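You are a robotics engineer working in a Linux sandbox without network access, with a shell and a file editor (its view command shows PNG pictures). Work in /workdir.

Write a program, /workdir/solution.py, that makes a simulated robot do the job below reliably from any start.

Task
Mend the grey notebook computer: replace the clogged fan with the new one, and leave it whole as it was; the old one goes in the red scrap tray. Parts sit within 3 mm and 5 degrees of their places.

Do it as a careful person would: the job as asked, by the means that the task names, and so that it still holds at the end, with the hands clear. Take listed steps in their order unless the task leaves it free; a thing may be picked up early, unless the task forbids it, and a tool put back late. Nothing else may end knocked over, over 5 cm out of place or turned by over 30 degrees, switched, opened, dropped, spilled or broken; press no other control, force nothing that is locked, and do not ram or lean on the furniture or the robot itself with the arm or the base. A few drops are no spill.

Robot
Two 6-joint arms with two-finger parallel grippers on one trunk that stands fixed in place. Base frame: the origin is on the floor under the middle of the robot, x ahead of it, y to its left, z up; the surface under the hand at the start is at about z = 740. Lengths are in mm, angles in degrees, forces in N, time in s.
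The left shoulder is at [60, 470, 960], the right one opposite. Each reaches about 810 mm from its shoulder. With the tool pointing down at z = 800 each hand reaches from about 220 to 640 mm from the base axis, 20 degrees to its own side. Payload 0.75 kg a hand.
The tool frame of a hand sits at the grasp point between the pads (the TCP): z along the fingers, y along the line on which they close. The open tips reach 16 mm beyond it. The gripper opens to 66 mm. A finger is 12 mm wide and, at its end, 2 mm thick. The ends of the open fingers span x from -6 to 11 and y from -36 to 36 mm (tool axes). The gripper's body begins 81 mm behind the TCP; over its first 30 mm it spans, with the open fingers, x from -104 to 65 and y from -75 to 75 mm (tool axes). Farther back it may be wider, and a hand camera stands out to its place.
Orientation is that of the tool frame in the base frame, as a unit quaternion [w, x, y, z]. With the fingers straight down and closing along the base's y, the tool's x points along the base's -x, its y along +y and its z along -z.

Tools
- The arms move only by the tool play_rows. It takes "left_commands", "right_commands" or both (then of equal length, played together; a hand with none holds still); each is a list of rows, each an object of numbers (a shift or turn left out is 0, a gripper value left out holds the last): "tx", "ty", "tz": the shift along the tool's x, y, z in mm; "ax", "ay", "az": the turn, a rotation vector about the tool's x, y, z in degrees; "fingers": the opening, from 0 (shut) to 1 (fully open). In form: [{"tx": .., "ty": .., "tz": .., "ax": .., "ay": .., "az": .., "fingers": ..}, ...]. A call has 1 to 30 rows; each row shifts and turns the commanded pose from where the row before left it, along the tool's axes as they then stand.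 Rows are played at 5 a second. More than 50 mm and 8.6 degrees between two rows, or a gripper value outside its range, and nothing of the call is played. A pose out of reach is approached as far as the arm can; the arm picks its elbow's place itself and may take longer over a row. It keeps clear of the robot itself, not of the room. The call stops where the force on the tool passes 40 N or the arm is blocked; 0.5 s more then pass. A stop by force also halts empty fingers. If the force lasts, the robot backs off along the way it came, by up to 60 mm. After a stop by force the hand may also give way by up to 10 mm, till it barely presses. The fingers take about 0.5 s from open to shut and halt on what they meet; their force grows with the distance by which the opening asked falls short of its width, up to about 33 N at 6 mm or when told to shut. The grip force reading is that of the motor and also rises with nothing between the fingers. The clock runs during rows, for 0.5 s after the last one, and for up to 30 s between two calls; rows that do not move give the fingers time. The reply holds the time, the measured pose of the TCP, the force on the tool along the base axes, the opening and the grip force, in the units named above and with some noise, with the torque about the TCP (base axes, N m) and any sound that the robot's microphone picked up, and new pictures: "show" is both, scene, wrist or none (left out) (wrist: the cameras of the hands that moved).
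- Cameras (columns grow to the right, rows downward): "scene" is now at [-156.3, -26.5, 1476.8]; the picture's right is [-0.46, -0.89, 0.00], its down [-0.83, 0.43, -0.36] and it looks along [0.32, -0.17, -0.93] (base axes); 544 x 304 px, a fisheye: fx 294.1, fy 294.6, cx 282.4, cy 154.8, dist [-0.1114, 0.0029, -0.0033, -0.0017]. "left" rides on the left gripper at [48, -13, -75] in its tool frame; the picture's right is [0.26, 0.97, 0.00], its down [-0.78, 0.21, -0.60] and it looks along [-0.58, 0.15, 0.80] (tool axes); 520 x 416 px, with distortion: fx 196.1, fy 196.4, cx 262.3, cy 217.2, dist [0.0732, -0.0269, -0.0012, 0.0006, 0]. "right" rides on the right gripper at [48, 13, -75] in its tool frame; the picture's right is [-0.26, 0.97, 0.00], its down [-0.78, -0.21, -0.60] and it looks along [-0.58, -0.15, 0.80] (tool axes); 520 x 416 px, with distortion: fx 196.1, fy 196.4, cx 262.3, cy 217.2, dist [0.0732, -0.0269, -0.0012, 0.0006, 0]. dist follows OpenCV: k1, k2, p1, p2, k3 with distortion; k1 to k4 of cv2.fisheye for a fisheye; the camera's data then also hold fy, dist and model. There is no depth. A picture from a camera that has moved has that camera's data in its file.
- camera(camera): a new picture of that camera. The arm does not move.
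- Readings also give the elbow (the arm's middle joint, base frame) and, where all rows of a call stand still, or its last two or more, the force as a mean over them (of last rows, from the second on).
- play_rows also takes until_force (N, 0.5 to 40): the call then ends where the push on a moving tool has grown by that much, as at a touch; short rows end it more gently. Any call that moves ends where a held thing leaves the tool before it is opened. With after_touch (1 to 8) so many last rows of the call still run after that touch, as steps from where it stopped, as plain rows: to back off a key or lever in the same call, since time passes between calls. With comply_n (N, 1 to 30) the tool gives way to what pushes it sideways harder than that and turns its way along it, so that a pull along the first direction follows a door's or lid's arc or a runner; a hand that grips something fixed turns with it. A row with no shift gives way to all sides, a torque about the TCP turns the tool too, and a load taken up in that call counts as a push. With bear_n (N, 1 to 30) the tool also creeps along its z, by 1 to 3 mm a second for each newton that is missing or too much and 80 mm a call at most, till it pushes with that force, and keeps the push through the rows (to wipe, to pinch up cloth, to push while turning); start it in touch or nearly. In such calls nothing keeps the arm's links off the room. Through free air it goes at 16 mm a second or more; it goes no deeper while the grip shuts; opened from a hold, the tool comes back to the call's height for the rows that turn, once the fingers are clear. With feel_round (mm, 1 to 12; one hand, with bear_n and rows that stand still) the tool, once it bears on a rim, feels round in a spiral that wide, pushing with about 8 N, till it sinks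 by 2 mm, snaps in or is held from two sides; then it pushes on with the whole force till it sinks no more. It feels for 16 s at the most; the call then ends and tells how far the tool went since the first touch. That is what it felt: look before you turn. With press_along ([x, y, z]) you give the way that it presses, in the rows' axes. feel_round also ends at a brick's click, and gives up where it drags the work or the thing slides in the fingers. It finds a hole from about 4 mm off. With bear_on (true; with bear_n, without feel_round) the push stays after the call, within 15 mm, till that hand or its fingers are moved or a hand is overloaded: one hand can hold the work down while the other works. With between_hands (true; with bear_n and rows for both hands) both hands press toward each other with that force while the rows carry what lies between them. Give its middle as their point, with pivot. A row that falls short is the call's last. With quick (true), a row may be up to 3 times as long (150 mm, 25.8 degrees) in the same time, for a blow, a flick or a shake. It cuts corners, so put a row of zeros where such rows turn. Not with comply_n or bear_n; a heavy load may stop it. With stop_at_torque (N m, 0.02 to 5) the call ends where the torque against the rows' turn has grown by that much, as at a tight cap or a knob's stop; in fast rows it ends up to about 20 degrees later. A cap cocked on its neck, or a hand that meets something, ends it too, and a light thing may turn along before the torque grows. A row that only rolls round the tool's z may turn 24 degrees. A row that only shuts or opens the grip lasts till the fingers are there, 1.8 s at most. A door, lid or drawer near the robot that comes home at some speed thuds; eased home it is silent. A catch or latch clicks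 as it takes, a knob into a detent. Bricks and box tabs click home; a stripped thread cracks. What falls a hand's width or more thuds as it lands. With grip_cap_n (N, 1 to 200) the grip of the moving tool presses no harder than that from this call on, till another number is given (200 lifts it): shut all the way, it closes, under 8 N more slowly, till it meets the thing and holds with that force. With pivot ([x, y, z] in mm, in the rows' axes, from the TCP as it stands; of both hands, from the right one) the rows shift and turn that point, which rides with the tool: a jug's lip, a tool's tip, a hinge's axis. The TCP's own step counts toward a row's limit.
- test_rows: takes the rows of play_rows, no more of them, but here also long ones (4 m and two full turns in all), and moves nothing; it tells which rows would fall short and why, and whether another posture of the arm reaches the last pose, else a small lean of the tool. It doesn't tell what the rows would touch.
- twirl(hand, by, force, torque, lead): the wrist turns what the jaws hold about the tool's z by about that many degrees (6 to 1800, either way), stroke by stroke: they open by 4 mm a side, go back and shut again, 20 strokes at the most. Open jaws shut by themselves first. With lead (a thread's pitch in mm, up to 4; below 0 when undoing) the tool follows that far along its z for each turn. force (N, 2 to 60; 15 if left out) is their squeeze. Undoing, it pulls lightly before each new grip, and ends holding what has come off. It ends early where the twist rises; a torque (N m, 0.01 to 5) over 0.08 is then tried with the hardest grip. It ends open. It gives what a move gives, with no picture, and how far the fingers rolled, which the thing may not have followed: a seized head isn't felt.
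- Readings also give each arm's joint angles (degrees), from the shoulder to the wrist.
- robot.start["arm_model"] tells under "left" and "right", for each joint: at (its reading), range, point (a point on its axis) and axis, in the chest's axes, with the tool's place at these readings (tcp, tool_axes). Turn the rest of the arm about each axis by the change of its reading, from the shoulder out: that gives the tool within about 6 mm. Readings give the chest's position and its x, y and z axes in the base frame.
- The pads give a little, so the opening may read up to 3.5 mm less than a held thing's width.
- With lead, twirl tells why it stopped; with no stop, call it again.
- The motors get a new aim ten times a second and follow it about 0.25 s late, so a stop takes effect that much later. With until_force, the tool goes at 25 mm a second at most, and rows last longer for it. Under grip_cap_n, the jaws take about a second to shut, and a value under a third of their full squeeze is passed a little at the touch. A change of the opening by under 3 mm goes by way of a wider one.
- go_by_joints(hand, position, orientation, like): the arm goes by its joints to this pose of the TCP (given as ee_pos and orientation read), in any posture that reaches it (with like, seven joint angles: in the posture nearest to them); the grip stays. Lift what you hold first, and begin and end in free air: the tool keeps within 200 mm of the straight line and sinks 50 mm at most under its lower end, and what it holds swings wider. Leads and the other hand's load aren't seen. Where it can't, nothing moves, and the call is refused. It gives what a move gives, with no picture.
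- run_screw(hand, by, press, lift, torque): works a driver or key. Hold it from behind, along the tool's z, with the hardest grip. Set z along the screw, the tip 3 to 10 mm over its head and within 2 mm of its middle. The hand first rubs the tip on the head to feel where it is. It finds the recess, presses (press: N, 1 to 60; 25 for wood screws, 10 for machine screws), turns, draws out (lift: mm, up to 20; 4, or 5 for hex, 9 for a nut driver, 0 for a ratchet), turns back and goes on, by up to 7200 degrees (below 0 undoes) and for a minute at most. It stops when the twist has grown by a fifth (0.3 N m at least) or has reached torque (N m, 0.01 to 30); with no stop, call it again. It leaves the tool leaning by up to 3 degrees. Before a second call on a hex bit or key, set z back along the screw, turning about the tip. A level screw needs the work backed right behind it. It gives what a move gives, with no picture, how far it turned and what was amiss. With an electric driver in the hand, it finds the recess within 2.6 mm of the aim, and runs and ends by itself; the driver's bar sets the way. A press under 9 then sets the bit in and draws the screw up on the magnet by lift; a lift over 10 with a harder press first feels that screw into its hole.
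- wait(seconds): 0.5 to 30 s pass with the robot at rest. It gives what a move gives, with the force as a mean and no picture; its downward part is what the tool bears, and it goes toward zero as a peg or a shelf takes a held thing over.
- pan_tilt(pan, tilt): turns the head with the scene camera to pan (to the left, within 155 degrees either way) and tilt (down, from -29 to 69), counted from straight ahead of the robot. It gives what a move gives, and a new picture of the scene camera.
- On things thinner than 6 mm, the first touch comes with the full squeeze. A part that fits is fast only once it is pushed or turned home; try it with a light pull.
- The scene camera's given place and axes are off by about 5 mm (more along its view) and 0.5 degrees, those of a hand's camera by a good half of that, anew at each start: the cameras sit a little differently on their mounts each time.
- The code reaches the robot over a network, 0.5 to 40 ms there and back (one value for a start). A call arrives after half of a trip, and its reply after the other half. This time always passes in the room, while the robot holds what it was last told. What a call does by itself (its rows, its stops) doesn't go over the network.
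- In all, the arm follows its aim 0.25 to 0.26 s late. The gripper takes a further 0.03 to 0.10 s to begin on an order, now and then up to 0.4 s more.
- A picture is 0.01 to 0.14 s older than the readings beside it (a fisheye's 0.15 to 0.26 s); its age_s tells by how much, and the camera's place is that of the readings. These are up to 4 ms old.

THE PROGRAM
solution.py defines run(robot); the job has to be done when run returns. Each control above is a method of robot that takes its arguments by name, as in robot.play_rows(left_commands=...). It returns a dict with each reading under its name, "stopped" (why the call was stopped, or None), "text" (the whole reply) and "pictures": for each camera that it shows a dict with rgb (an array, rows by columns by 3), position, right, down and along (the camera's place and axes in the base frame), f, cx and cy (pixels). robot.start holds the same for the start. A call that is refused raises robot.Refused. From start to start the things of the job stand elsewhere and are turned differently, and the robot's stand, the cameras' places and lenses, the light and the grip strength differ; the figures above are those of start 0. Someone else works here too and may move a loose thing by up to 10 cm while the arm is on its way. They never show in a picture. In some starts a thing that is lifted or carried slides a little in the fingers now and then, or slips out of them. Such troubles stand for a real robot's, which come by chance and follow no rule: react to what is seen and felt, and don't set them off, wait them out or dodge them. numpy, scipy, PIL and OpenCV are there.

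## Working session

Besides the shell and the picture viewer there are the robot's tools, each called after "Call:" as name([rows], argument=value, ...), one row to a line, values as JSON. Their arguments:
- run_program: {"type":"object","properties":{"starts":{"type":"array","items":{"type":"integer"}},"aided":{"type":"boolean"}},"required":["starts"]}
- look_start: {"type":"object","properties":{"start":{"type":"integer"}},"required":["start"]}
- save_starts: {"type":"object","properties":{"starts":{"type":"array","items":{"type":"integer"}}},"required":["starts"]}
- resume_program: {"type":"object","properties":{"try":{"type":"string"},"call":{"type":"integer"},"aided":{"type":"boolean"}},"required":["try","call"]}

Start 0 reads:
time: 0.0
left_ee_pos: [369.9, 196.0, 1005.2]
left_orientation: [-0.003, 0.001, 1.0, 0.004]
left_contact_force: [-0.1, -0.2, 0.1]
left_ft_torque: [0.0, 0.02, -0.04]
left_width: 66.2
left_grasp_force: 0.0
left_joint angles: [41.5, 11.5, 0.0, 85.7, 0.0, 83.5, 41.4]
left_elbow: [146.9, 391.2, 1243.4]
right_ee_pos: [339.4, -99.4, 1020.6]
right_orientation: [-0.003, 0.0, 1.0, -0.005]
right_contact_force: [0.0, -0.4, -0.1]
right_ft_torque: [0.02, 0.0, 0.01]
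right_width: 66.0
right_grasp_force: 0.1
right_joint angles: [53.0, 21.7, 0.0, 67.6, -0.1, 91.4, 53.0]
right_elbow: [162.1, -335.9, 1215.7]
chest position: [0.1, -0.0, 959.9]
chest axes: [[1.0, -0.0002, 0.0], [0.0002, 1.0, 0.0], [0.0, 0.0, 1.0]]
head pan, tilt: [-27.6, 68.8]
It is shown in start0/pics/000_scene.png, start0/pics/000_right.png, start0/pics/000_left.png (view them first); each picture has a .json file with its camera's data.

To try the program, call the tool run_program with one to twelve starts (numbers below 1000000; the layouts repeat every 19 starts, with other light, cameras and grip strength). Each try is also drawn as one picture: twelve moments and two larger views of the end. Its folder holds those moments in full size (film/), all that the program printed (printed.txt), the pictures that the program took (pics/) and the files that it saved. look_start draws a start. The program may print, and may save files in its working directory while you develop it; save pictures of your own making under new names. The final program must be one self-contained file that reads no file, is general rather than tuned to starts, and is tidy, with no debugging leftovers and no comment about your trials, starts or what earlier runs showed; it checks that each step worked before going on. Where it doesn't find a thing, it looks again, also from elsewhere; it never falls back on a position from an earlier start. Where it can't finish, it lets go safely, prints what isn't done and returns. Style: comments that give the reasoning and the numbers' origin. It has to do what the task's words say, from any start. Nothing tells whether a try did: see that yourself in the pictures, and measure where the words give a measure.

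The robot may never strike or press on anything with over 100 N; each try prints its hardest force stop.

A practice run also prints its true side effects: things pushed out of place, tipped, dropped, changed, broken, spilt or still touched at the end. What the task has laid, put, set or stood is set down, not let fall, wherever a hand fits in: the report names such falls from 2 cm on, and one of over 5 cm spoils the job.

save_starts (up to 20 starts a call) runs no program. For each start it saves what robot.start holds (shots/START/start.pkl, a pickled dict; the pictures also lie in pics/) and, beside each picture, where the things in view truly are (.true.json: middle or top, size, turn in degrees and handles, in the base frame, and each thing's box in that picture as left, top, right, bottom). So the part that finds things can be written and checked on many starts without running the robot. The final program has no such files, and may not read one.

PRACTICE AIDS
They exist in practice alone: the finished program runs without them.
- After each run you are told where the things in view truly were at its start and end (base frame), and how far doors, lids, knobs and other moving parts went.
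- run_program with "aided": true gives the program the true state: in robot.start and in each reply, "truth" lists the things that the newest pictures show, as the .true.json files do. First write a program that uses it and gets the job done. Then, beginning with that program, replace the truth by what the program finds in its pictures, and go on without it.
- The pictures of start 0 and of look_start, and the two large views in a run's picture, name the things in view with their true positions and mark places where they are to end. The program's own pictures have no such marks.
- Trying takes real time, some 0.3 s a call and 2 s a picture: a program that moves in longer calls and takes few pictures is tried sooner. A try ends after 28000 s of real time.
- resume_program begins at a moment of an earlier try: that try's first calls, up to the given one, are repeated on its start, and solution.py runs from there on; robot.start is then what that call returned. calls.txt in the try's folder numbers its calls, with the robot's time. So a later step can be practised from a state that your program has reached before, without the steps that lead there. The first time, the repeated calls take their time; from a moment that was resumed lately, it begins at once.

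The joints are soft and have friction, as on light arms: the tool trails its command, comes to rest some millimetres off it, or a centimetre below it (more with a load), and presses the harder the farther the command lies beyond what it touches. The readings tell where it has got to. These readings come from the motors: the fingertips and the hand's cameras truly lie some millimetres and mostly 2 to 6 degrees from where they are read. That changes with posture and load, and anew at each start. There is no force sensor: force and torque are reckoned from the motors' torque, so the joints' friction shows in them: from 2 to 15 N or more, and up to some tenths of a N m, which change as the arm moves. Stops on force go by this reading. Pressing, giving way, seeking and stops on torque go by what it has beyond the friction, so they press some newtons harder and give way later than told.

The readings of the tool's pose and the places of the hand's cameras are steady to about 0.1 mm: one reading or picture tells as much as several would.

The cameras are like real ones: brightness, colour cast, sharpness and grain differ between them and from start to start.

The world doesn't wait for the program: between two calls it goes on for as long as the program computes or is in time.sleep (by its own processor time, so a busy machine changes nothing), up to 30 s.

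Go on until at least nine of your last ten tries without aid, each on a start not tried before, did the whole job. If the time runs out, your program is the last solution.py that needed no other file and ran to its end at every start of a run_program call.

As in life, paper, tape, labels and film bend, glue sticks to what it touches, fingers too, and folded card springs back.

```bash
cd /workdir; ls -laR . | head -50; cat start0/pics/*.json; nproc; free -g; python3 -c "import cv2, scipy, numpy; print(cv2.__version__, scipy.__version__, numpy.__version__)"; python3 --version; pip list 2>/dev/null
```

```text
.:
total 16
drwxr-xr-x  4 agent agent 4096 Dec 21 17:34 .
drwxr-xr-x 22 root  root  4096 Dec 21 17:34 ..
drwxr-xr-x  2 agent agent 4096 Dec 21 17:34 pics
drwxr-xr-x  3 agent agent 4096 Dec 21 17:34 start0

./pics:
total 8
drwxr-xr-x 2 agent agent 4096 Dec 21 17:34 .
drwxr-xr-x 4 agent agent 4096 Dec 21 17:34 ..

./start0:
total 12
drwxr-xr-x 3 agent agent 4096 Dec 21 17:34 .
drwxr-xr-x 4 agent agent 4096 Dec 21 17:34 ..
drwxr-xr-x 2 agent agent 4096 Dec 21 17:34 pics

./start0/pics:
total 768
drwxr-xr-x 2 agent agent   4096 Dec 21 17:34 .
drwxr-xr-x 3 agent agent   4096 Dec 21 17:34 ..
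-rw-r--r-- 1 agent agent    274 Jan  1  1970 000_left.json
-rw-r--r-- 1 agent agent 257568 Jan  1  1970 000_left.png
-rw-r--r-- 1 agent agent    275 Jan  1  1970 000_right.json
-rw-r--r-- 1 agent agent 258299 Jan  1  1970 000_right.png
-rw-r--r-- 1 agent agent    274 Jan  1  1970 000_scene.json
-rw-r--r-- 1 agent agent 243323 Jan  1  1970 000_scene.png
{"position": [322.5, 183.1, 1079.9], "right": [-0.2557, 0.9667, 0.009], "down": [0.7788, 0.2004, 0.5943], "along": [0.5728, 0.1589, -0.8041], "f": 196.1, "cx": 262.3, "cy": 217.2, "fy": 196.4, "dist": [0.0732, -0.0269, -0.0012, 0.0006, 0], "model": "radial", "age_s": 0.042}{"position": [291.9, -86.0, 1095.9], "right": [0.256, 0.9666, -0.0103], "down": [0.7778, -0.1996, 0.5959], "along": [0.574, -0.1605, -0.8029], "f": 196.1, "cx": 262.3, "cy": 217.2, "fy": 196.4, "dist": [0.0732, -0.0269, -0.0012, 0.0006, 0], "model": "radial", "age_s": 0.025}{"position": [-156.3, -26.5, 1476.8], "right": [-0.4641, -0.8858, 0.0], "down": [-0.8256, 0.4325, -0.3624], "along": [0.321, -0.1682, -0.932], "f": 294.1, "cx": 282.4, "cy": 154.8, "fy": 294.6, "dist": [-0.1114, 0.0029, -0.0033, -0.0017], "model": "fisheye", "age_s": 0.213}2
               total        used        free      shared  buff/cache   available
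Mem:               3           0           3           0           0           3
Swap:              0           0           0
4.12.0 1.16.1 2.3.5
Python 3.13.15
```

View /workdir/start0/pics/000_scene.png

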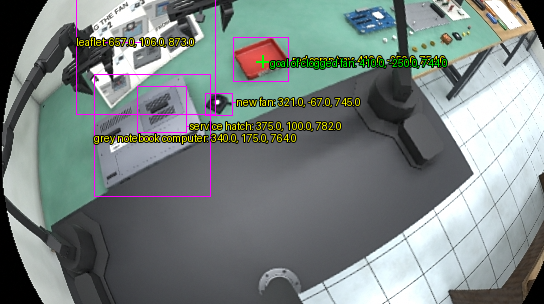

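View /workdir/start0/pics/000_right.png

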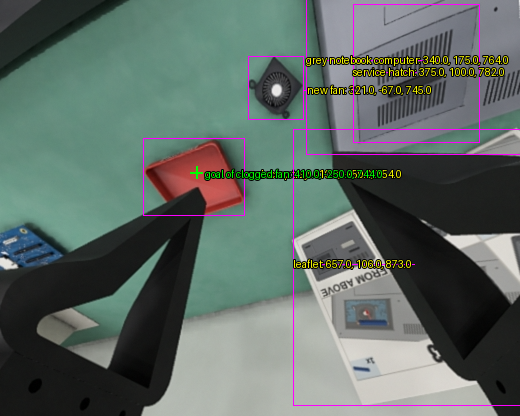

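View /workdir/start0/pics/000_left.png

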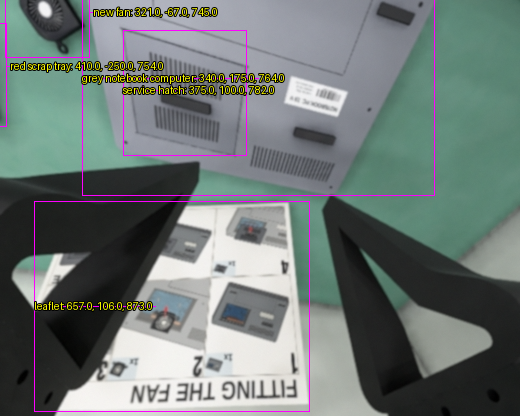

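Call:
save_starts(starts=[0,1,2,3,4,5,6,7,8,9,10,11,12,13,14,15,16,17,18])

```text
shots/0: start.pkl, pics/000_scene.true.json, pics/000_right.true.json, pics/000_left.true.json
shots/1: start.pkl, pics/000_scene.true.json, pics/000_right.true.json, pics/000_left.true.json
shots/2: start.pkl, pics/000_scene.true.json, pics/000_right.true.json, pics/000_left.true.json
shots/3: start.pkl, pics/000_scene.true.json, pics/000_right.true.json, pics/000_left.true.json
shots/4: start.pkl, pics/000_scene.true.json, pics/000_right.true.json, pics/000_left.true.json
shots/5: start.pkl, pics/000_scene.true.json, pics/000_right.true.json, pics/000_left.true.json
shots/6: start.pkl, pics/000_scene.true.json, pics/000_right.true.json, pics/000_left.true.json
shots/7: start.pkl, pics/000_scene.true.json, pics/000_right.true.json, pics/000_left.true.json
shots/8: start.pkl, pics/000_scene.true.json, pics/000_right.true.json, pics/000_left.true.json
shots/9: start.pkl, pics/000_scene.true.json, pics/000_right.true.json, pics/000_left.true.json
shots/10: start.pkl, pics/000_scene.true.json, pics/000_right.true.json, pics/000_left.true.json
shots/11: start.pkl, pics/000_scene.true.json, pics/000_right.true.json, pics/000_left.true.json
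shots/12: start.pkl, pics/000_scene.true.json, pics/000_right.true.json, pics/000_left.true.json
shots/13: start.pkl, pics/000_scene.true.json, pics/000_right.true.json, pics/000_left.true.json
shots/14: start.pkl, pics/000_scene.true.json, pics/000_right.true.json, pics/000_left.true.json
shots/15: start.pkl, pics/000_scene.true.json, pics/000_right.true.json, pics/000_left.true.json
shots/16: start.pkl, pics/000_scene.true.json, pics/000_right.true.json, pics/000_left.true.json
shots/17: start.pkl, pics/000_scene.true.json, pics/000_right.true.json, pics/000_left.true.json
shots/18: start.pkl, pics/000_scene.true.json, pics/000_right.true.json, pics/000_left.true.json
```

Call:
look_start(start=1)

```text
time: 0.0
left_ee_pos: [383.0, 166.9, 986.4]
left_orientation: [-0.005, 0.001, 1.0, 0.004]
left_contact_force: [-0.3, 0.1, -0.8]
left_ft_torque: [-0.03, 0.0, -0.04]
left_width: 65.8
left_grasp_force: 0.1
left_joint angles: [43.1, 17.8, 0.0, 80.1, 0.1, 82.9, 43.0]
left_elbow: [167.0, 368.5, 1230.0]
right_ee_pos: [355.3, -221.4, 1035.1]
right_orientation: [-0.004, 0.001, 1.0, -0.004]
right_contact_force: [-0.9, -0.2, -0.5]
right_ft_torque: [0.0, -0.01, -0.01]
right_width: 66.2
right_grasp_force: 0.0
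right_joint angles: [40.1, 5.7, 0.0, 87.7, 0.0, 87.3, 40.2]
right_elbow: [129.9, -410.8, 1253.6]
chest position: [0.0, 0.0, 960.0]
chest axes: [[1.0, -0.0002, 0.0], [0.0002, 1.0, 0.0], [0.0, 0.0, 1.0]]
head pan, tilt: [3.7, 48.9]
pictures: runs/002_start1/pics/000_scene.png, runs/002_start1/pics/000_right.png, runs/002_start1/pics/000_left.png
```

```bash
cd /workdir; cat shots/0/pics/*.true.json; echo; python3 -c "
import pickle
d=pickle.load(open('shots/0/start.pkl','rb'))
for k,v in d.items():
    if k=='pictures':
        for c,p in v.items():
            print(c,{a:(b if a!='rgb' else b.shape) for a,b in p.items()})
    else: print(k,v)
"; ls -R shots/0 runs
```

```text
{"time_s": 0.0, "things": [{"name": "new fan", "centre": [321.0, -67.0, 745.0], "size": [78.0, 54.0, 11.0], "yaw": 34.0, "tilt": 0, "foot_top_z": [740.0, 751.0], "box": [5, -33, 89, 57]}, {"name": "service hatch", "centre": [375.0, 100.0, 782.0], "size": [134.0, 106.0, 13.0], "yaw": -90.0, "tilt": 0, "foot_top_z": [775.0, 788.0], "box": [123, 30, 246, 155]}, {"name": "red scrap tray", "top": [410.0, -250.0, 744.0], "size": [132.0, 112.0], "yaw": -90.0}, {"name": "grey notebook computer", "centre": [340.0, 175.0, 764.0], "size": [350.0, 244.0, 48.0], "yaw": -90.0, "tilt": 0, "foot_top_z": [740.0, 788.0], "box": [82, -34, 434, 195]}, {"name": "red scrap tray", "centre": [410.0, -250.0, 754.0], "size": [140.0, 120.0, 28.0], "yaw": -90.0, "tilt": 0, "foot_top_z": [740.0, 768.0], "box": [-42, 23, 6, 126]}, {"name": "leaflet", "centre": [657.0, 106.0, 873.0], "size": [420.0, 193.0, 265.0], "yaw": -75.0, "tilt": 0, "foot_top_z": [740.0, 1005.0], "box": [34, 201, 309, 411]}]}{"time_s": 0.0, "things": [{"name": "new fan", "centre": [321.0, -67.0, 745.0], "size": [78.0, 54.0, 11.0], "yaw": 34.0, "tilt": 0, "foot_top_z":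 [740.0, 751.0], "box": [248, 56, 303, 119]}, {"name": "service hatch", "centre": [375.0, 100.0, 782.0], "size": [134.0, 106.0, 13.0], "yaw": -90.0, "tilt": 0, "foot_top_z": [775.0, 788.0], "box": [353, 4, 479, 142]}, {"name": "red scrap tray", "top": [410.0, -250.0, 744.0], "size": [132.0, 112.0], "yaw": -90.0}, {"name": "grey notebook computer", "centre": [340.0, 175.0, 764.0], "size": [350.0, 244.0, 48.0], "yaw": -90.0, "tilt": 0, "foot_top_z": [740.0, 788.0], "box": [306, -39, 571, 154]}, {"name": "red scrap tray", "centre": [410.0, -250.0, 754.0], "size": [140.0, 120.0, 28.0], "yaw": -90.0, "tilt": 0, "foot_top_z": [740.0, 768.0], "box": [143, 138, 244, 215]}, {"name": "leaflet", "centre": [657.0, 106.0, 873.0], "size": [420.0, 193.0, 265.0], "yaw": -75.0, "tilt": 0, "foot_top_z": [740.0, 1005.0], "box": [293, 129, 549, 405]}]}{"time_s": 0.0, "things": [{"name": "new fan", "centre": [321.0, -67.0, 745.0], "size": [78.0, 54.0, 11.0], "yaw": 34.0, "tilt": 0, "foot_top_z": [740.0, 751.0], "box": [205, 93, 232, 115]}, {"name": "service hatch", "centre": [375.0, 100.0, 782.0], "size": [134.0, 106.0, 13.0], "yaw": -90.0, "tilt": 0, "foot_top_z": [775.0, 788.0], "box": [137, 86, 186, 132]}, {"name": "red scrap tray", "top": [410.0, -250.0, 744.0], "size": [132.0, 112.0], "yaw": -90.0}, {"name": "grey notebook computer", "centre": [340.0, 175.0, 764.0], "size": [350.0, 244.0, 48.0], "yaw": -90.0, "tilt": 0, "foot_top_z": [740.0, 788.0], "box": [94, 74, 210, 196]}, {"name": "red scrap tray", "centre": [410.0, -250.0, 754.0], "size": [140.0, 120.0, 28.0], "yaw": -90.0, "tilt": 0, "foot_top_z": [740.0, 768.0], "box": [233, 37, 288, 81]}, {"name": "leaflet", "centre": [657.0, 106.0, 873.0], "size": [420.0, 193.0, 265.0], "yaw": -75.0, "tilt": 0, "foot_top_z": [740.0, 1005.0], "box":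 [76, -35, 215, 114]}]}
stopped None
text time: 0.0
left_ee_pos: [369.9, 196.0, 1005.2]
left_orientation: [-0.003, 0.001, 1.0, 0.004]
left_contact_force: [-0.1, -0.2, 0.1]
left_ft_torque: [0.0, 0.02, -0.04]
left_width: 66.2
left_grasp_force: 0.0
left_joint angles: [41.5, 11.5, 0.0, 85.7, 0.0, 83.5, 41.4]
left_elbow: [146.9, 391.2, 1243.4]
right_ee_pos: [339.4, -99.4, 1020.6]
right_orientation: [-0.003, 0.0, 1.0, -0.005]
right_contact_force: [0.0, -0.4, -0.1]
right_ft_torque: [0.02, 0.0, 0.01]
right_width: 66.0
right_grasp_force: 0.1
right_joint angles: [53.0, 21.7, 0.0, 67.6, -0.1, 91.4, 53.0]
right_elbow: [162.1, -335.9, 1215.7]
chest position: [0.1, -0.0, 959.9]
chest axes: [[1.0, -0.0002, 0.0], [0.0002, 1.0, 0.0], [0.0, 0.0, 1.0]]
head pan, tilt: [-27.6, 68.8]
time 0.0
left_ee_pos [369.9, 196.0, 1005.2]
left_orientation [-0.003, 0.001, 1.0, 0.004]
left_contact_force [-0.1, -0.2, 0.1]
left_ft_torque [0.0, 0.02, -0.04]
left_width 66.2
left_grasp_force 0.0
left_joint angles [41.5, 11.5, 0.0, 85.7, 0.0, 83.5, 41.4]
left_elbow [146.9, 391.2, 1243.4]
right_ee_pos [339.4, -99.4, 1020.6]
right_orientation [-0.003, 0.0, 1.0, -0.005]
right_contact_force [0.0, -0.4, -0.1]
right_ft_torque [0.02, 0.0, 0.01]
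right_width 66.0
right_grasp_force 0.1
right_joint angles [53.0, 21.7, 0.0, 67.6, -0.1, 91.4, 53.0]
right_elbow [162.1, -335.9, 1215.7]
chest position [0.1, -0.0, 959.9]
chest axes [[1.0, -0.0002, 0.0], [0.0002, 1.0, 0.0], [0.0, 0.0, 1.0]]
head pan, tilt [-27.6, 68.8]
scene {'position': array([-156.3,  -26.5, 1476.8]), 'right': array([-0.4641, -0.8858,  0.    ]), 'down': array([-0.8256,  0.4325, -0.3624]), 'along': array([ 0.321 , -0.1682, -0.932 ]), 'f': 294.1, 'cx': 282.4, 'cy': 154.8, 'fy': 294.6, 'dist': array([-0.1114,  0.0029, -0.0033, -0.0017]), 'model': 'fisheye', 'age_s': 0.213, 'rgb': (304, 544, 3)}
right {'position': array([ 291.9,  -86. , 1095.9]), 'right': array([ 0.256 ,  0.9666, -0.0103]), 'down': array([ 0.7778, -0.1996,  0.5959]), 'along': array([ 0.574 , -0.1605, -0.8029]), 'f': 196.1, 'cx': 262.3, 'cy': 217.2, 'fy': 196.4, 'dist': array([ 0.0732, -0.0269, -0.0012,  0.0006,  0.    ]), 'model': 'radial', 'age_s': 0.025, 'rgb': (416, 520, 3)}
left {'position': array([ 322.5,  183.1, 1079.9]), 'right': array([-0.2557,  0.9667,  0.009 ]), 'down': array([0.7788, 0.2004, 0.5943]), 'along': array([ 0.5728,  0.1589, -0.8041]), 'f': 196.1, 'cx': 262.3, 'cy': 217.2, 'fy': 196.4, 'dist': array([ 0.0732, -0.0269, -0.0012,  0.0006,  0.    ]), 'model': 'radial', 'age_s': 0.042, 'rgb': (416, 520, 3)}
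arm_model {'left': {'at': [41.53, 11.47, 0.0, 85.67, -0.03, 83.49, 41.43], 'range': [[-175.0, 175.0], [-104.0, 70.0], [0.0, 0.0], [2.0, 178.0], [-175.0, 175.0], [-105.0, 126.0], [-175.0, 175.0]], 'point': [[60.0, 470.0, -48.1], [60.0, 470.0, 0.0], [60.0, 470.0, 0.0], [148.4, 391.7, 282.2], [296.9, 260.2, 257.3], [371.2, 194.4, 244.9], [370.4, 195.2, 140.1]], 'axis': [[0.0, 0.0, -1.0], [0.663, 0.7487, 0.0], [0.0, 0.0, 0.0], [0.663, 0.7487, 0.0], [-0.7428, 0.6578, 0.1244], [0.663, 0.7486, 0.0006], [0.0079, -0.0078, 0.9999]], 'slides': [False, False, False, False, False, False, False], 'tcp': [369.7, 195.9, 45.1], 'tool_axes': [[-1.0, 0.0009, 0.0071], [0.001, 1.0, 0.0078], [-0.0071, 0.0078, -0.9999]]}, 'right': {'at': [53.03, 21.74, 0.0, 67.57, -0.06, 91.35, 53.01], 'range': [[-175.0, 175.0], [-104.0, 70.0], [0.0, 0.0], [2.0, 178.0], [-175.0, 175.0], [-105.0, 126.0], [-175.0, 175.0]], 'point': [[60.0, -470.0, -48.0], [60.0, -470.0, 0.0], [60.0, -470.0, 0.0], [160.1, -337.0, 256.6], [280.4, -177.3, 259.0], [340.5, -97.4, 260.2], [339.9, -98.4, 155.5]], 'axis': [[0.0, 0.0, 1.0], [-0.7989, 0.6015, 0.0], [0.0, 0.0, 0.0], [-0.7989, 0.6015, 0.0], [0.6014, 0.7988, 0.012], [-0.7989, 0.6015, -0.0011], [-0.0061, -0.0099, -0.9999]], 'slides': [False, False, False, False, False, False, False], 'tcp': [339.4, -99.4, 60.5], 'tool_axes': [[-1.0, 0.0006, 0.0053], [0.0006, 1.0, -0.0099], [-0.0053, -0.0099, -0.9999]]}}
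runs:
002_start1

runs/002_start1:
pics

runs/002_start1/pics:
000_left.json
000_left.png
000_right.json
000_right.png
000_scene.json
000_scene.png

shots/0:
pics
start.pkl

shots/0/pics:
000_left.json
000_left.png
000_left.true.json
000_right.json
000_right.png
000_right.true.json
000_scene.json
000_scene.png
000_scene.true.json
```

View /workdir/runs/002_start1/pics/000_scene.png

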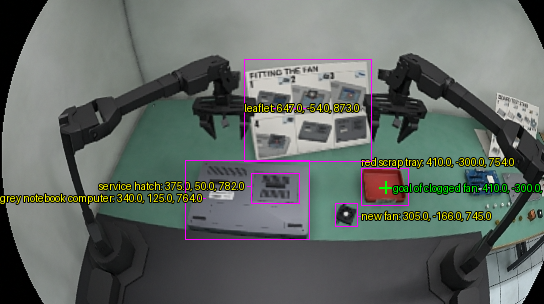

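```bash
cd /workdir; cat > tabl.py <<'E'
import json,glob,pickle,numpy as np
for s in range(19):
    th={}
    for f in glob.glob(f'shots/{s}/pics/*.true.json'):
        for t in json.load(open(f))['things']:
            if 'centre' in t: th[t['name']]=t
    d=pickle.load(open(f'shots/{s}/start.pkl','rb'))
    print(s, d['head pan, tilt'], d['left_ee_pos'], d['right_ee_pos'], d['chest position'])
    for k,t in sorted(th.items()): print('     ',k,t['centre'],t['size'],t['yaw'])
E
python3 tabl.py
python3 -c "
from PIL import Image
ims=[Image.open(f'shots/{s}/pics/000_scene.png') for s in range(19)]
W=Image.new('RGB',(544*3,304*4))
for i in range(12): W.paste(ims[i],(544*(i%3),304*(i//3)))
W.save('pics/m1.png')
"
```

```text
0 [-27.6, 68.8] [369.9, 196.0, 1005.2] [339.4, -99.4, 1020.6] [0.1, -0.0, 959.9]
      grey notebook computer [340.0, 175.0, 764.0] [350.0, 244.0, 48.0] -90.0
      leaflet [657.0, 106.0, 873.0] [420.0, 193.0, 265.0] -75.0
      new fan [321.0, -67.0, 745.0] [78.0, 54.0, 11.0] 34.0
      red scrap tray [410.0, -250.0, 754.0] [140.0, 120.0, 28.0] -90.0
      service hatch [375.0, 100.0, 782.0] [134.0, 106.0, 13.0] -90.0
1 [3.7, 48.9] [383.0, 166.9, 986.4] [355.3, -221.4, 1035.1] [0.0, 0.0, 960.0]
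      grey notebook computer [340.0, 125.0, 764.0] [350.0, 244.0, 48.0] -90.0
      leaflet [647.0, -54.0, 873.0] [420.0, 193.0, 265.0] -75.0
      new fan [305.0, -166.0, 745.0] [78.0, 54.0, 11.0] 157.0
      red scrap tray [410.0, -300.0, 754.0] [140.0, 120.0, 28.0] -90.0
      service hatch [375.0, 50.0, 782.0] [134.0, 106.0, 13.0] -90.0
2 [14.6, 37.3] [321.6, 268.2, 1055.7] [289.3, -22.6, 1038.3] [0.0, -0.0, 960.1]
      grey notebook computer [340.0, 275.0, 764.0] [350.0, 244.0, 48.0] -90.0
      leaflet [653.0, 164.0, 873.0] [420.0, 193.0, 265.0] -79.0
      new fan [322.0, 45.0, 745.0] [78.0, 54.0, 11.0] -168.0
      red scrap tray [410.0, -150.0, 754.0] [140.0, 120.0, 28.0] -90.0
      service hatch [375.0, 200.0, 782.0] [134.0, 106.0, 13.0] -90.0
3 [5.4, 52.7] [393.8, 290.8, 1014.4] [350.6, -45.2, 961.5] [0.1, 0.1, 959.9]
      grey notebook computer [340.0, 225.0, 764.0] [350.0, 244.0, 48.0] -90.0
      leaflet [686.0, 244.0, 873.0] [420.0, 193.0, 265.0] -98.0
      new fan [274.0, -18.0, 745.0] [78.0, 54.0, 11.0] 155.0
      red scrap tray [410.0, -200.0, 754.0] [140.0, 120.0, 28.0] -90.0
      service hatch [375.0, 150.0, 782.0] [134.0, 106.0, 13.0] -90.0
4 [-11.3, 35.3] [316.6, 159.4, 1047.6] [276.3, -86.1, 1051.3] [0.0, -0.0, 960.0]
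      grey notebook computer [340.0, 175.0, 764.0] [350.0, 244.0, 48.0] -90.0
      leaflet [682.0, 209.0, 873.0] [420.0, 193.0, 265.0] -95.0
      new fan [370.0, -79.0, 745.0] [78.0, 54.0, 11.0] 122.0
      red scrap tray [410.0, -250.0, 754.0] [140.0, 120.0, 28.0] -90.0
      service hatch [375.0, 100.0, 782.0] [134.0, 106.0, 13.0] -90.0
5 [6.8, 36.2] [324.8, 140.8, 1026.2] [337.9, -106.9, 1048.6] [0.0, -0.1, 960.1]
      grey notebook computer [340.0, 175.0, 764.0] [350.0, 244.0, 48.0] -90.0
      leaflet [677.0, 58.0, 873.0] [420.0, 193.0, 265.0] -86.0
      new fan [238.0, -133.0, 745.0] [78.0, 54.0, 11.0] -148.0
      red scrap tray [410.0, -250.0, 754.0] [140.0, 120.0, 28.0] -90.0
      service hatch [375.0, 100.0, 782.0] [134.0, 106.0, 13.0] -90.0
6 [1.0, 68.8] [351.9, 40.8, 999.2] [344.5, -236.9, 1040.6] [-0.1, -0.2, 959.9]
      grey notebook computer [340.0, 75.0, 764.0] [350.0, 244.0, 48.0] -90.0
      leaflet [613.0, 46.0, 873.0] [420.0, 193.0, 265.0] -80.0
      new fan [257.0, -189.0, 745.0] [78.0, 54.0, 11.0] 36.0
      red scrap tray [410.0, -350.0, 754.0] [140.0, 120.0, 28.0] -90.0
      service hatch [375.0, 0.0, 782.0] [134.0, 106.0, 13.0] -90.0
7 [-7.7, 37.1] [321.9, 147.8, 1044.0] [382.1, -170.7, 991.3] [0.2, -0.0, 960.1]
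      grey notebook computer [340.0, 175.0, 764.0] [350.0, 244.0, 48.0] -90.0
      leaflet [648.0, 157.0, 873.0] [420.0, 193.0, 265.0] -98.0
      new fan [375.0, -108.0, 745.0] [78.0, 54.0, 11.0] 153.0
      red scrap tray [410.0, -250.0, 754.0] [140.0, 120.0, 28.0] -90.0
      service hatch [375.0, 100.0, 782.0] [134.0, 106.0, 13.0] -90.0
8 [-27.6, 53.3] [345.3, 79.6, 1018.7] [454.6, -334.8, 1024.5] [0.0, 0.2, 959.9]
      grey notebook computer [340.0, 75.0, 764.0] [350.0, 244.0, 48.0] -90.0
      leaflet [611.0, 110.0, 873.0] [420.0, 193.0, 265.0] -86.0
      new fan [456.0, -211.0, 745.0] [78.0, 54.0, 11.0] -45.0
      red scrap tray [410.0, -350.0, 754.0] [140.0, 120.0, 28.0] -90.0
      service hatch [375.0, 0.0, 782.0] [134.0, 106.0, 13.0] -90.0
9 [18.1, 68.8] [329.3, 258.5, 1064.7] [348.7, -57.4, 961.3] [-0.1, 0.0, 959.8]
      grey notebook computer [340.0, 225.0, 764.0] [350.0, 244.0, 48.0] -90.0
      leaflet [662.0, 131.0, 873.0] [420.0, 193.0, 265.0] -100.0
      new fan [440.0, -62.0, 745.0] [78.0, 54.0, 11.0] 12.0
      red scrap tray [410.0, -200.0, 754.0] [140.0, 120.0, 28.0] -90.0
      service hatch [375.0, 150.0, 782.0] [134.0, 106.0, 13.0] -90.0
10 [7.6, 35.1] [359.3, 271.5, 1050.2] [280.5, -75.5, 1068.9] [-0.1, 0.1, 959.9]
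      grey notebook computer [340.0, 225.0, 764.0] [350.0, 244.0, 48.0] -90.0
      leaflet [654.0, 108.0, 873.0] [420.0, 193.0, 265.0] -85.0
      new fan [445.0, -37.0, 745.0] [78.0, 54.0, 11.0] -28.0
      red scrap tray [410.0, -200.0, 754.0] [140.0, 120.0, 28.0] -90.0
      service hatch [375.0, 150.0, 782.0] [134.0, 106.0, 13.0] -90.0
11 [-17.6, 68.8] [372.2, 190.4, 1021.4] [346.8, -69.2, 1003.4] [-0.1, 0.2, 959.9]
      grey notebook computer [390.0, 225.0, 764.0] [350.0, 244.0, 48.0] -90.0
      leaflet [717.0, 188.0, 873.0] [420.0, 193.0, 265.0] -94.0
      new fan [480.0, -38.0, 745.0] [78.0, 54.0, 11.0] -162.0
      red scrap tray [460.0, -200.0, 754.0] [140.0, 120.0, 28.0] -90.0
      service hatch [425.0, 150.0, 782.0] [134.0, 106.0, 13.0] -90.0
12 [-25.4, 30.5] [325.3, 140.5, 1048.6] [324.1, -142.4, 1000.4] [-0.1, -0.1, 960.0]
      grey notebook computer [390.0, 125.0, 764.0] [350.0, 244.0, 48.0] -90.0
      new fan [336.0, -156.0, 745.0] [78.0, 54.0, 11.0] -77.0
      red scrap tray [460.0, -300.0, 754.0] [140.0, 120.0, 28.0] -90.0
      service hatch [425.0, 50.0, 782.0] [134.0, 106.0, 13.0] -90.0
13 [-19.8, 41.7] [328.5, 131.9, 1010.3] [325.3, -139.7, 997.2] [-0.0, 0.1, 960.0]
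      grey notebook computer [340.0, 175.0, 764.0] [350.0, 244.0, 48.0] -90.0
      leaflet [679.0, 121.0, 873.0] [420.0, 193.0, 265.0] -103.0
      new fan [468.0, -79.0, 745.0] [78.0, 54.0, 11.0] -5.0
      red scrap tray [410.0, -250.0, 754.0] [140.0, 120.0, 28.0] -90.0
      service hatch [375.0, 100.0, 782.0] [134.0, 106.0, 13.0] -90.0
14 [-20.3, 48.8] [327.2, 135.5, 1052.9] [342.6, -89.2, 987.7] [-0.0, -0.2, 959.9]
      grey notebook computer [340.0, 175.0, 764.0] [350.0, 244.0, 48.0] -90.0
      leaflet [660.0, 26.0, 873.0] [420.0, 193.0, 265.0] -109.0
      new fan [303.0, -74.0, 745.0] [78.0, 54.0, 11.0] 14.0
      red scrap tray [410.0, -250.0, 754.0] [140.0, 120.0, 28.0] -90.0
      service hatch [375.0, 100.0, 782.0] [134.0, 106.0, 13.0] -90.0
15 [-7.4, 45.3] [333.6, 118.8, 1033.6] [271.9, -101.4, 1061.8] [-0.1, -0.1, 960.0]
      grey notebook computer [440.0, 125.0, 764.0] [350.0, 244.0, 48.0] -90.0
      leaflet [721.0, 166.0, 873.0] [420.0, 193.0, 265.0] -87.0
      new fan [514.0, -136.0, 745.0] [78.0, 54.0, 11.0] 58.0
      red scrap tray [510.0, -300.0, 754.0] [140.0, 120.0, 28.0] -90.0
      service hatch [475.0, 50.0, 782.0] [134.0, 106.0, 13.0] -90.0
16 [-14.7, 46.9] [346.5, 235.3, 1059.2] [281.2, -71.0, 1064.2] [-0.2, 0.2, 960.0]
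      grey notebook computer [390.0, 225.0, 764.0] [350.0, 244.0, 48.0] -90.0
      new fan [532.0, -18.0, 745.0] [78.0, 54.0, 11.0] 78.0
      red scrap tray [460.0, -200.0, 754.0] [140.0, 120.0, 28.0] -90.0
      service hatch [425.0, 150.0, 782.0] [134.0, 106.0, 13.0] -90.0
17 [-4.2, 42.7] [408.3, 237.2, 996.0] [397.9, -127.9, 962.8] [0.2, 0.1, 960.1]
      grey notebook computer [390.0, 175.0, 764.0] [350.0, 244.0, 48.0] -90.0
      leaflet [722.0, 177.0, 873.0] [420.0, 193.0, 265.0] -103.0
      new fan [472.0, -83.0, 745.0] [78.0, 54.0, 11.0] 147.0
      red scrap tray [460.0, -250.0, 754.0] [140.0, 120.0, 28.0] -90.0
      service hatch [425.0, 100.0, 782.0] [134.0, 106.0, 13.0] -90.0
18 [-20.3, 45.6] [357.0, 218.4, 1051.5] [383.8, -166.3, 989.2] [-0.1, -0.0, 960.1]
      grey notebook computer [440.0, 175.0, 764.0] [350.0, 244.0, 48.0] -90.0
      new fan [517.0, -105.0, 745.0] [78.0, 54.0, 11.0] -93.0
      red scrap tray [510.0, -250.0, 754.0] [140.0, 120.0, 28.0] -90.0
      service hatch [475.0, 100.0, 782.0] [134.0, 106.0, 13.0] -90.0
```

View /workdir/pics/m1.png

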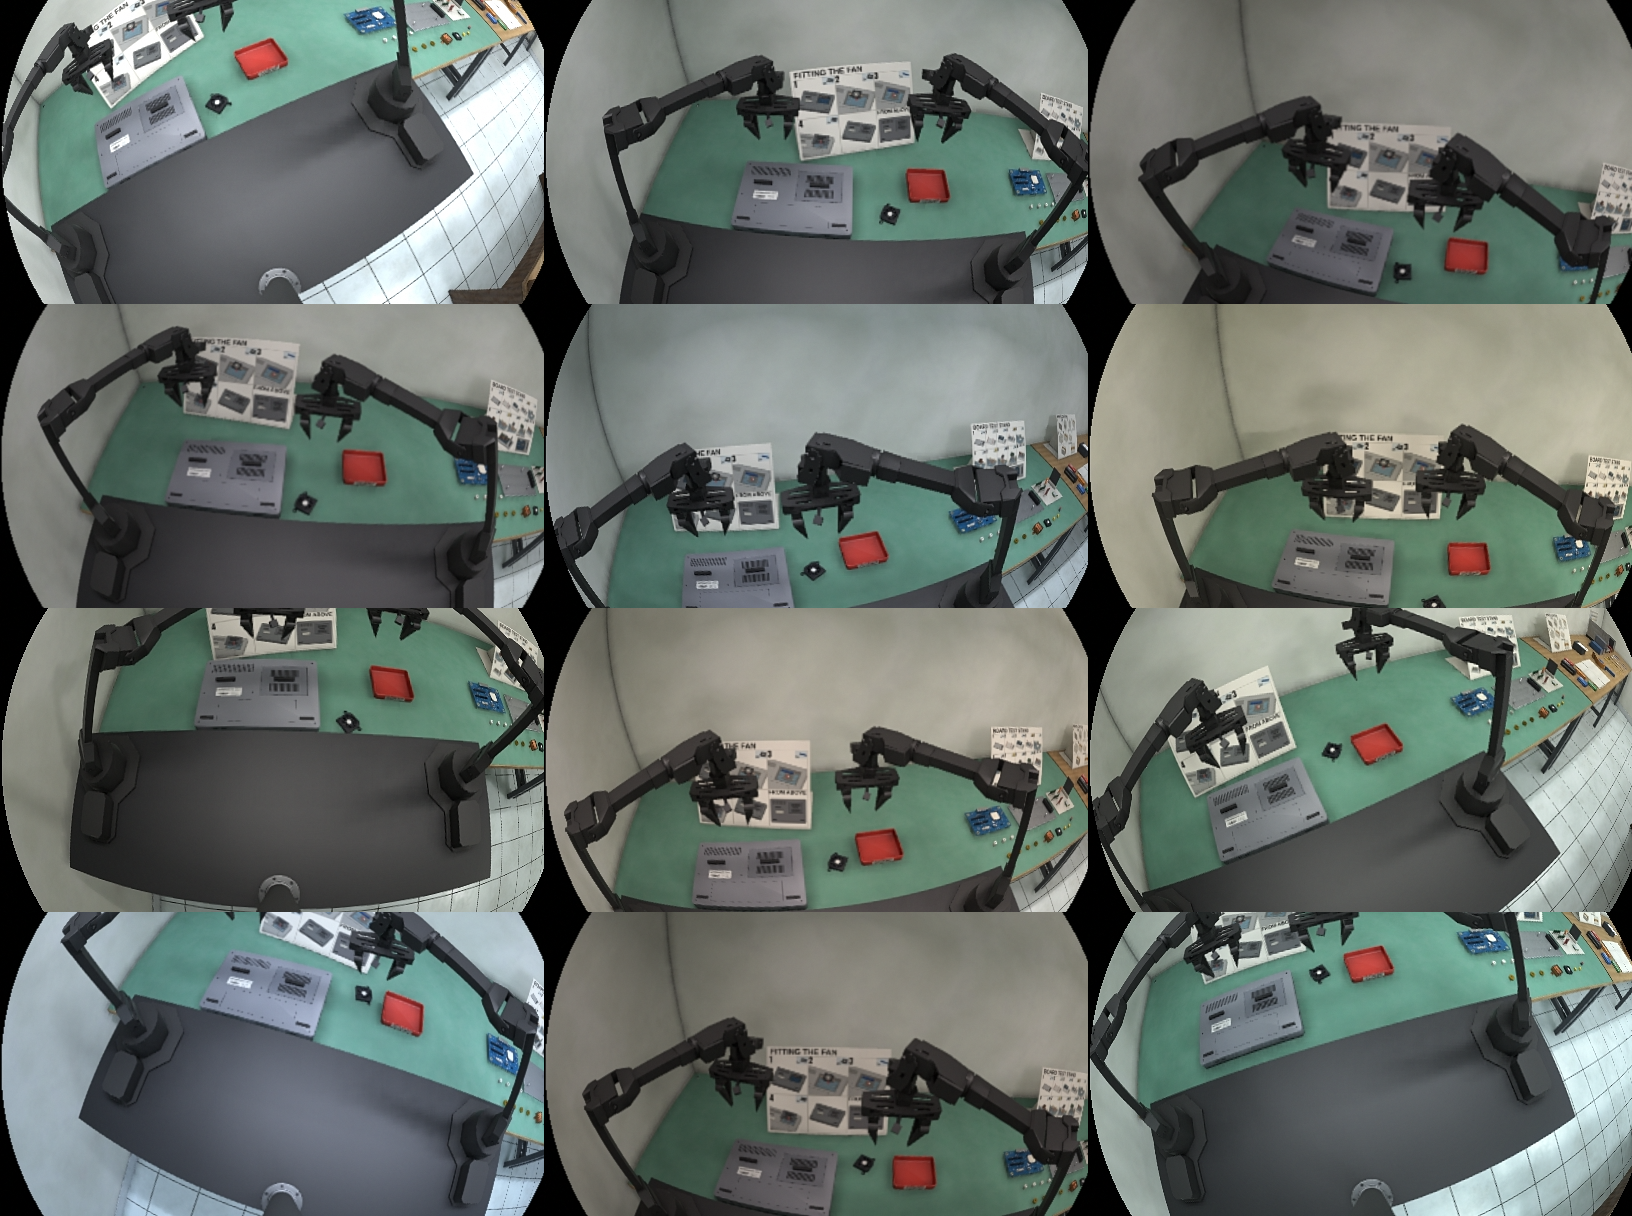

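```bash
cd /workdir; cat > base.py <<'E'
import numpy as np, cv2, pickle
from scipy.spatial.transform import Rotation as Rot

def quat_R(q):
    return Rot.from_quat([q[1],q[2],q[3],q[0]]).as_matrix()
DOWN=np.diag([-1.,1.,-1.])
def Rz(a): return Rot.from_euler('z',a,degrees=True).as_matrix()
def Ry(a): return Rot.from_euler('y',a,degrees=True).as_matrix()
def Rx(a): return Rot.from_euler('x',a,degrees=True).as_matrix()

class Arm:
    def __init__(s,robot,side):
        s.robot=robot; s.side=side; s.last=robot.start
        s.p,s.R=s.meas()
    def meas(s):
        return np.array(s.last[s.side+'_ee_pos'],float), quat_R(s.last[s.side+'_orientation'])
    def rows(s,p,R,step=40,turn=7,fingers=None):
        d=np.array(p,float)-s.p; rv=Rot.from_matrix(s.R.T@R).as_rotvec()
        n=max(1,int(np.ceil(max(np.linalg.norm(d)/step,np.degrees(np.linalg.norm(rv))/turn))))
        out=[]; Rc=s.R
        for i in range(n):
            t=Rc.T@d/n; a=np.degrees(rv/n)
            r=dict(tx=t[0],ty=t[1],tz=t[2],ax=a[0],ay=a[1],az=a[2])
            if fingers is not None: r['fingers']=fingers
            out.append({k:float(v) for k,v in r.items()}); Rc=Rc@Rot.from_rotvec(rv/n).as_matrix()
        return out
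    def go(s,p,R=None,step=40,turn=7,fingers=None,rest=0,**kw):
        R=s.R if R is None else R
        rows=s.rows(p,R,step,turn,fingers)+[{}]*rest
        for i in range(0,len(rows),30):
            s.last=s.robot.play_rows(**{s.side+'_commands':rows[i:i+30]},**kw)
        s.p=np.array(p,float); s.R=R
        pm,Rm=s.meas()
        print(s.side,'cmd',np.round(s.p,1),'err',np.round(pm-s.p,1),'rot',np.round(np.degrees(Rot.from_matrix(Rm@R.T).as_rotvec()),1),'F',s.last[s.side+'_contact_force'],'w',s.last[s.side+'_width'],s.last['stopped'])
        return s.last
    def pic(s):
        return s.robot.camera(camera=s.side)
E
cat base.py > solution.py; cat >> solution.py <<'E'
def run(robot):
    L=Arm(robot,'left'); R=Arm(robot,'right')
    r=R.go([340,-250,1020]); print(r['text'])
    L.go([420,170,1000],Ry(-30)@DOWN); r=L.pic(); print(r['text']); print(r.keys())
    L.go([470,250,990],Ry(-35)@DOWN); L.pic()
    L.go([520,130,990],Ry(-35)@DOWN); L.pic()
    L.go([520,20,990],Ry(-35)@DOWN); L.pic()
    L.go([500,20,900],Ry(-35)@DOWN); L.pic()
    L.go([480,130,900],Ry(-35)@DOWN); L.pic()
    L.go([450,220,900],Ry(-35)@DOWN); L.pic()
    L.go([370,100,900],DOWN); L.pic()
    L.go([370,100,830],DOWN); L.pic()
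    L.go([330,100,830],DOWN); L.pic()
    L.go([330,100,950],DOWN); L.pic()
    R.go([300,-67,850],DOWN); R.pic()
    R.go([300,-67,790],DOWN); R.pic()
    R.go([300,-67,950],DOWN); R.pic()
    r=robot.pan_tilt(pan=0,tilt=50); print(r['text'])
E
```

```text
(no output)
```

Call:
run_program(starts=[0], aided=true)

```text
start 0: the program ran to its end; ended at 21 s after 30 calls; force stops 0; side effects: none; picture: runs/003_start0/film.png
truly, at the start (base frame, mm): new fan middle [321.0, -67.0, 745.0], turned 34.0 degrees; service hatch middle [375.0, 100.0, 782.0], turned -90.0 degrees; red scrap tray top [410.0, -250.0, 744.0], turned -90.0 degrees; grey notebook computer middle [340.0, 175.0, 764.0], turned -90.0 degrees; red scrap tray middle [410.0, -250.0, 754.0], turned -90.0 degrees; leaflet middle [657.0, 106.0, 873.0], turned -75.0 degrees
truly, at the end (base frame, mm): new fan middle [321.0, -67.0, 745.0], turned 34.0 degrees; service hatch middle [375.0, 100.0, 782.0], turned -90.0 degrees; red scrap tray top [410.0, -250.0, 744.0], turned -90.0 degrees; grey notebook computer middle [340.0, 175.0, 764.0], turned -90.0 degrees; red scrap tray middle [410.0, -250.0, 754.0], turned -90.0 degrees; leaflet middle [657.0, 106.0, 873.0], turned -75.0 degrees
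t_grasp_force: 0.0
right_joint angles: [38.3, 1.1, 0.0, 97.2, 0.2, 82.8, 38.2]
right_elbow: [114.7, -428.4, 1259.5]
right joints allow a turn about the tool's z of: [130.0, -210.0]
chest position: [0.1, -0.0, 959.9]
chest axes: [[1.0, 0.0, 0.0], [0.0, 1.0, 0.0], [0.0, 0.0, 1.0]]
head pan, tilt: [-27.6, 68.8]
left cmd [ 420.  170. 1000.] err [ 1.6  0.1 -8.8] rot [0.9 1.4 0.5] F [4.9, -5.5, 0.6] w 66.2 None
taken
dict_keys(['stopped', 'text', 'taken', 'truth', 'pictures'])
left cmd [470. 250. 990.] err [ 0.9 -2.  -9.5] rot [0.4 1.4 0.5] F [6.6, -5.3, -0.2] w 66.2 None
left cmd [520. 130. 990.] err [-1.1  3.7  5.5] rot [-0.3 -0.1  0.1] F [-5.1, 5.9, -2.5] w 66.2 None
left cmd [520.  20. 990.] err [1.8 1.6 3.5] rot [ 0.1 -0.   0. ] F [-7.0, 9.0, -3.2] w 66.2 None
left cmd [500.  20. 900.] err [  1.1   2.3 -20.8] rot [1.8 1.6 0.3] F [8.0, -10.6, -0.7] w 66.2 None
left cmd [480. 130. 900.] err [ -0.6  -1.4 -14.3] rot [1.3 1.3 0.2] F [4.5, -6.7, -1.2] w 66.2 None
left cmd [450. 220. 900.] err [ -0.2  -2.6 -10.1] rot [0.8 1.1 0. ] F [5.1, -5.0, -2.0] w 66.2 None
left cmd [370. 100. 900.] err [0.  1.4 3.5] rot [ 0.  -0.7  0.1] F [-4.8, 5.9, -0.8] w 66.2 None
left cmd [370. 100. 830.] err [ 1.9 -2.4  8.6] rot [-0.3 -0.6  0. ] F [0.6, -1.4, 1.9] w 66.2 None
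left cmd [330. 100. 830.] err [  1.1   2.5 -13.3] rot [1.5 0.8 0.1] F [5.3, -6.5, -2.1] w 66.2 None
left cmd [330. 100. 950.] err [ -0.6   4.4 -16.4] rot [1.7 0.9 0.2] F [-0.8, 0.3, -2.8] w 66.2 None
right cmd [300. -67. 850.] err [ 0.2 -3.6  4.6] rot [-0.2  0.  -0.2] F [-3.9, -5.8, 0.3] w 66.0 None
right cmd [300. -67. 790.] err [ 4.1  3.2 10.2] rot [ 0.6 -0.6 -0.3] F [1.6, 2.0, 1.6] w 66.0 None
right cmd [300. -67. 950.] err [ -0.1  -0.6 -16.5] rot [-1.6  0.8 -0.1] F [0.2, -0.9, -3.1] w 66.0 None
time: 20.6
left_ee_pos: [329.4, 103.4, 937.1]
left_orientation: [-0.006, -0.001, 1.0, 0.013]
left_contact_force: [1.1, -1.1, -2.8]
left_ft_torque: [-0.11, -0.12, 0.01]
left_width: 66.2
left_grasp_force: 0.0
left_joint angles: [53.8, 22.7, 0.0, 82.2, -0.3, 76.7, 54.0]
left_elbow: [160.0, 331.8, 1217.7]
right_ee_pos: [300.3, -67.0, 935.6]
right_orientation: [-0.007, 0.001, 1.0, -0.013]
right_contact_force: [1.1, 1.3, -3.8]
right_ft_torque: [0.11, -0.04, 0.02]
right_width: 66.0
right_grasp_force: 0.0
right_joint angles: [59.2, 25.6, 0.0, 77.9, -0.1, 78.3, 59.3]
right_elbow: [155.5, -311.0, 1205.0]
chest position: [0.1, -0.0, 959.9]
chest axes: [[1.0, 0.0, 0.0], [0.0, 1.0, 0.0], [0.0, 0.0, 1.0]]
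head pan, tilt: [0.0, 49.9]
```

```bash
cd /workdir; ls runs/003_start0 runs/003_start0/pics; cat runs/003_start0/calls.txt | cut -c1-200; head -30 runs/003_start0/printed.txt
cat > mont.py <<'E'
import sys
from PIL import Image, ImageDraw
def mont(files,out,cols=3,scale=1.0,rot=False):
    ims=[Image.open(f).convert('RGB') for f in files]
    if rot: ims=[i.rotate(180) for i in ims]
    ims=[i.resize((int(i.width*scale),int(i.height*scale)),Image.BICUBIC) for i in ims]
    w=max(i.width for i in ims); h=max(i.height for i in ims)
    W=Image.new('RGB',(w*cols,h*((len(ims)+cols-1)//cols)))
    for k,i in enumerate(ims):
        ImageDraw.Draw(i).text((3,3),files[k].split('/')[-1],fill=(255,255,0))
        W.paste(i,(w*(k%cols),h*(k//cols)))
    W.save(out)
if __name__=='__main__':
    mont(sys.argv[5:],sys.argv[1],int(sys.argv[2]),float(sys.argv[3]),sys.argv[4]=='r')
E
python3 mont.py pics/m2.png 3 1 r $(ls runs/003_start0/pics/*left.png | head -9)
```

```text
runs/003_start0:
calls.txt
film
film.png
pics
printed.txt
solution.py

runs/003_start0/pics:
000_left.json
000_left.png
000_right.json
000_right.png
000_scene.json
000_scene.png
003_left.json
003_left.png
005_left.json
005_left.png
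008_left.json
008_left.png
010_left.json
010_left.png
012_left.json
012_left.png
014_left.json
014_left.png
016_left.json
016_left.png
019_left.json
019_left.png
021_left.json
021_left.png
023_left.json
023_left.png
025_left.json
025_left.png
027_right.json
027_right.png
030_right.json
030_right.png
032_right.json
032_right.png
033_scene.json
033_scene.png
1 1.4 s play_rows
2 2.9 s play_rows
3 2.9 s camera
4 4.3 s play_rows
5 4.3 s camera
6 5.7 s play_rows
7 5.7 s camera
8 6.9 s play_rows
9 6.9 s camera
10 8.1 s play_rows
11 8.1 s camera
12 9.2 s play_rows
13 9.3 s camera
14 10.4 s play_rows
15 10.4 s camera
16 12.0 s play_rows
17 12.0 s camera
18 13.0 s play_rows
19 13.0 s camera
20 13.8 s play_rows
21 13.8 s camera
22 14.9 s play_rows
23 14.9 s camera
24 16.9 s play_rows
25 16.9 s camera
26 17.9 s play_rows
27 17.9 s camera
28 19.3 s play_rows
29 19.3 s camera
30 20.6 s pan_tilt
right cmd [ 340. -250. 1020.] err [ 0.5  2.7 -4.6] rot [-0.   0.8 -0. ] F [5.3, 3.7, 2.2] w 66.0 None
time: 1.4
left_ee_pos: [369.7, 195.8, 1005.3]
left_orientation: [-0.004, 0.001, 1.0, 0.004]
left_contact_force: [-1.9, 0.7, -1.5]
left_ft_torque: [-0.07, -0.16, -0.02]
left_width: 66.2
left_grasp_force: 0.0
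left_joint angles: [41.5, 11.5, 0.0, 85.6, 0.1, 83.5, 41.4]
left_elbow: [146.9, 391.2, 1243.4]
right_ee_pos: [340.5, -247.3, 1015.4]
right_orientation: [-0.01, 0.0, 1.0, -0.005]
right_contact_force: [5.3, 3.7, 2.2]
right_ft_torque: [-0.1, 0.13, 0.0]
right_width: 66.0
right_grasp_force: 0.0
right_joint angles: [38.3, 1.1, 0.0, 97.2, 0.2, 82.8, 38.2]
right_elbow: [114.7, -428.4, 1259.5]
right joints allow a turn about the tool's z of: [130.0, -210.0]
chest position: [0.1, -0.0, 959.9]
chest axes: [[1.0, 0.0, 0.0], [0.0, 1.0, 0.0], [0.0, 0.0, 1.0]]
head pan, tilt: [-27.6, 68.8]
left cmd [ 420.  170. 1000.] err [ 1.6  0.1 -8.8] rot [0.9 1.4 0.5] F [4.9, -5.5, 0.6] w 66.2 None
taken
dict_keys(['stopped', 'text', 'taken', 'truth', 'pictures'])
left cmd [470. 250. 990.] err [ 0.9 -2.  -9.5] rot [0.4 1.4 0.5] F [6.6, -5.3, -0.2] w 66.2 None
left cmd [520. 130. 990.] err [-1.1  3.7  5.5] rot [-0.3 -0.1  0.1] F [-5.1, 5.9, -2.5] w 66.2 None
left cmd [520.  20. 990.] err [1.8 1.6 3.5] rot [ 0.1 -0.   0. ] F [-7.0, 9.0, -3.2] w 66.2 None
left cmd [500.  20. 900.] err [  1.1   2.3 -20.8] rot [1.8 1.6 0.3] F [8.0, -10.6, -0.7] w 66.2 None
left cmd [480. 130. 900.] err [ -0.6  -1.4 -14.3] rot [1.3 1.3 0.2] F [4.5, -6.7, -1.2] w 66.2 None
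```

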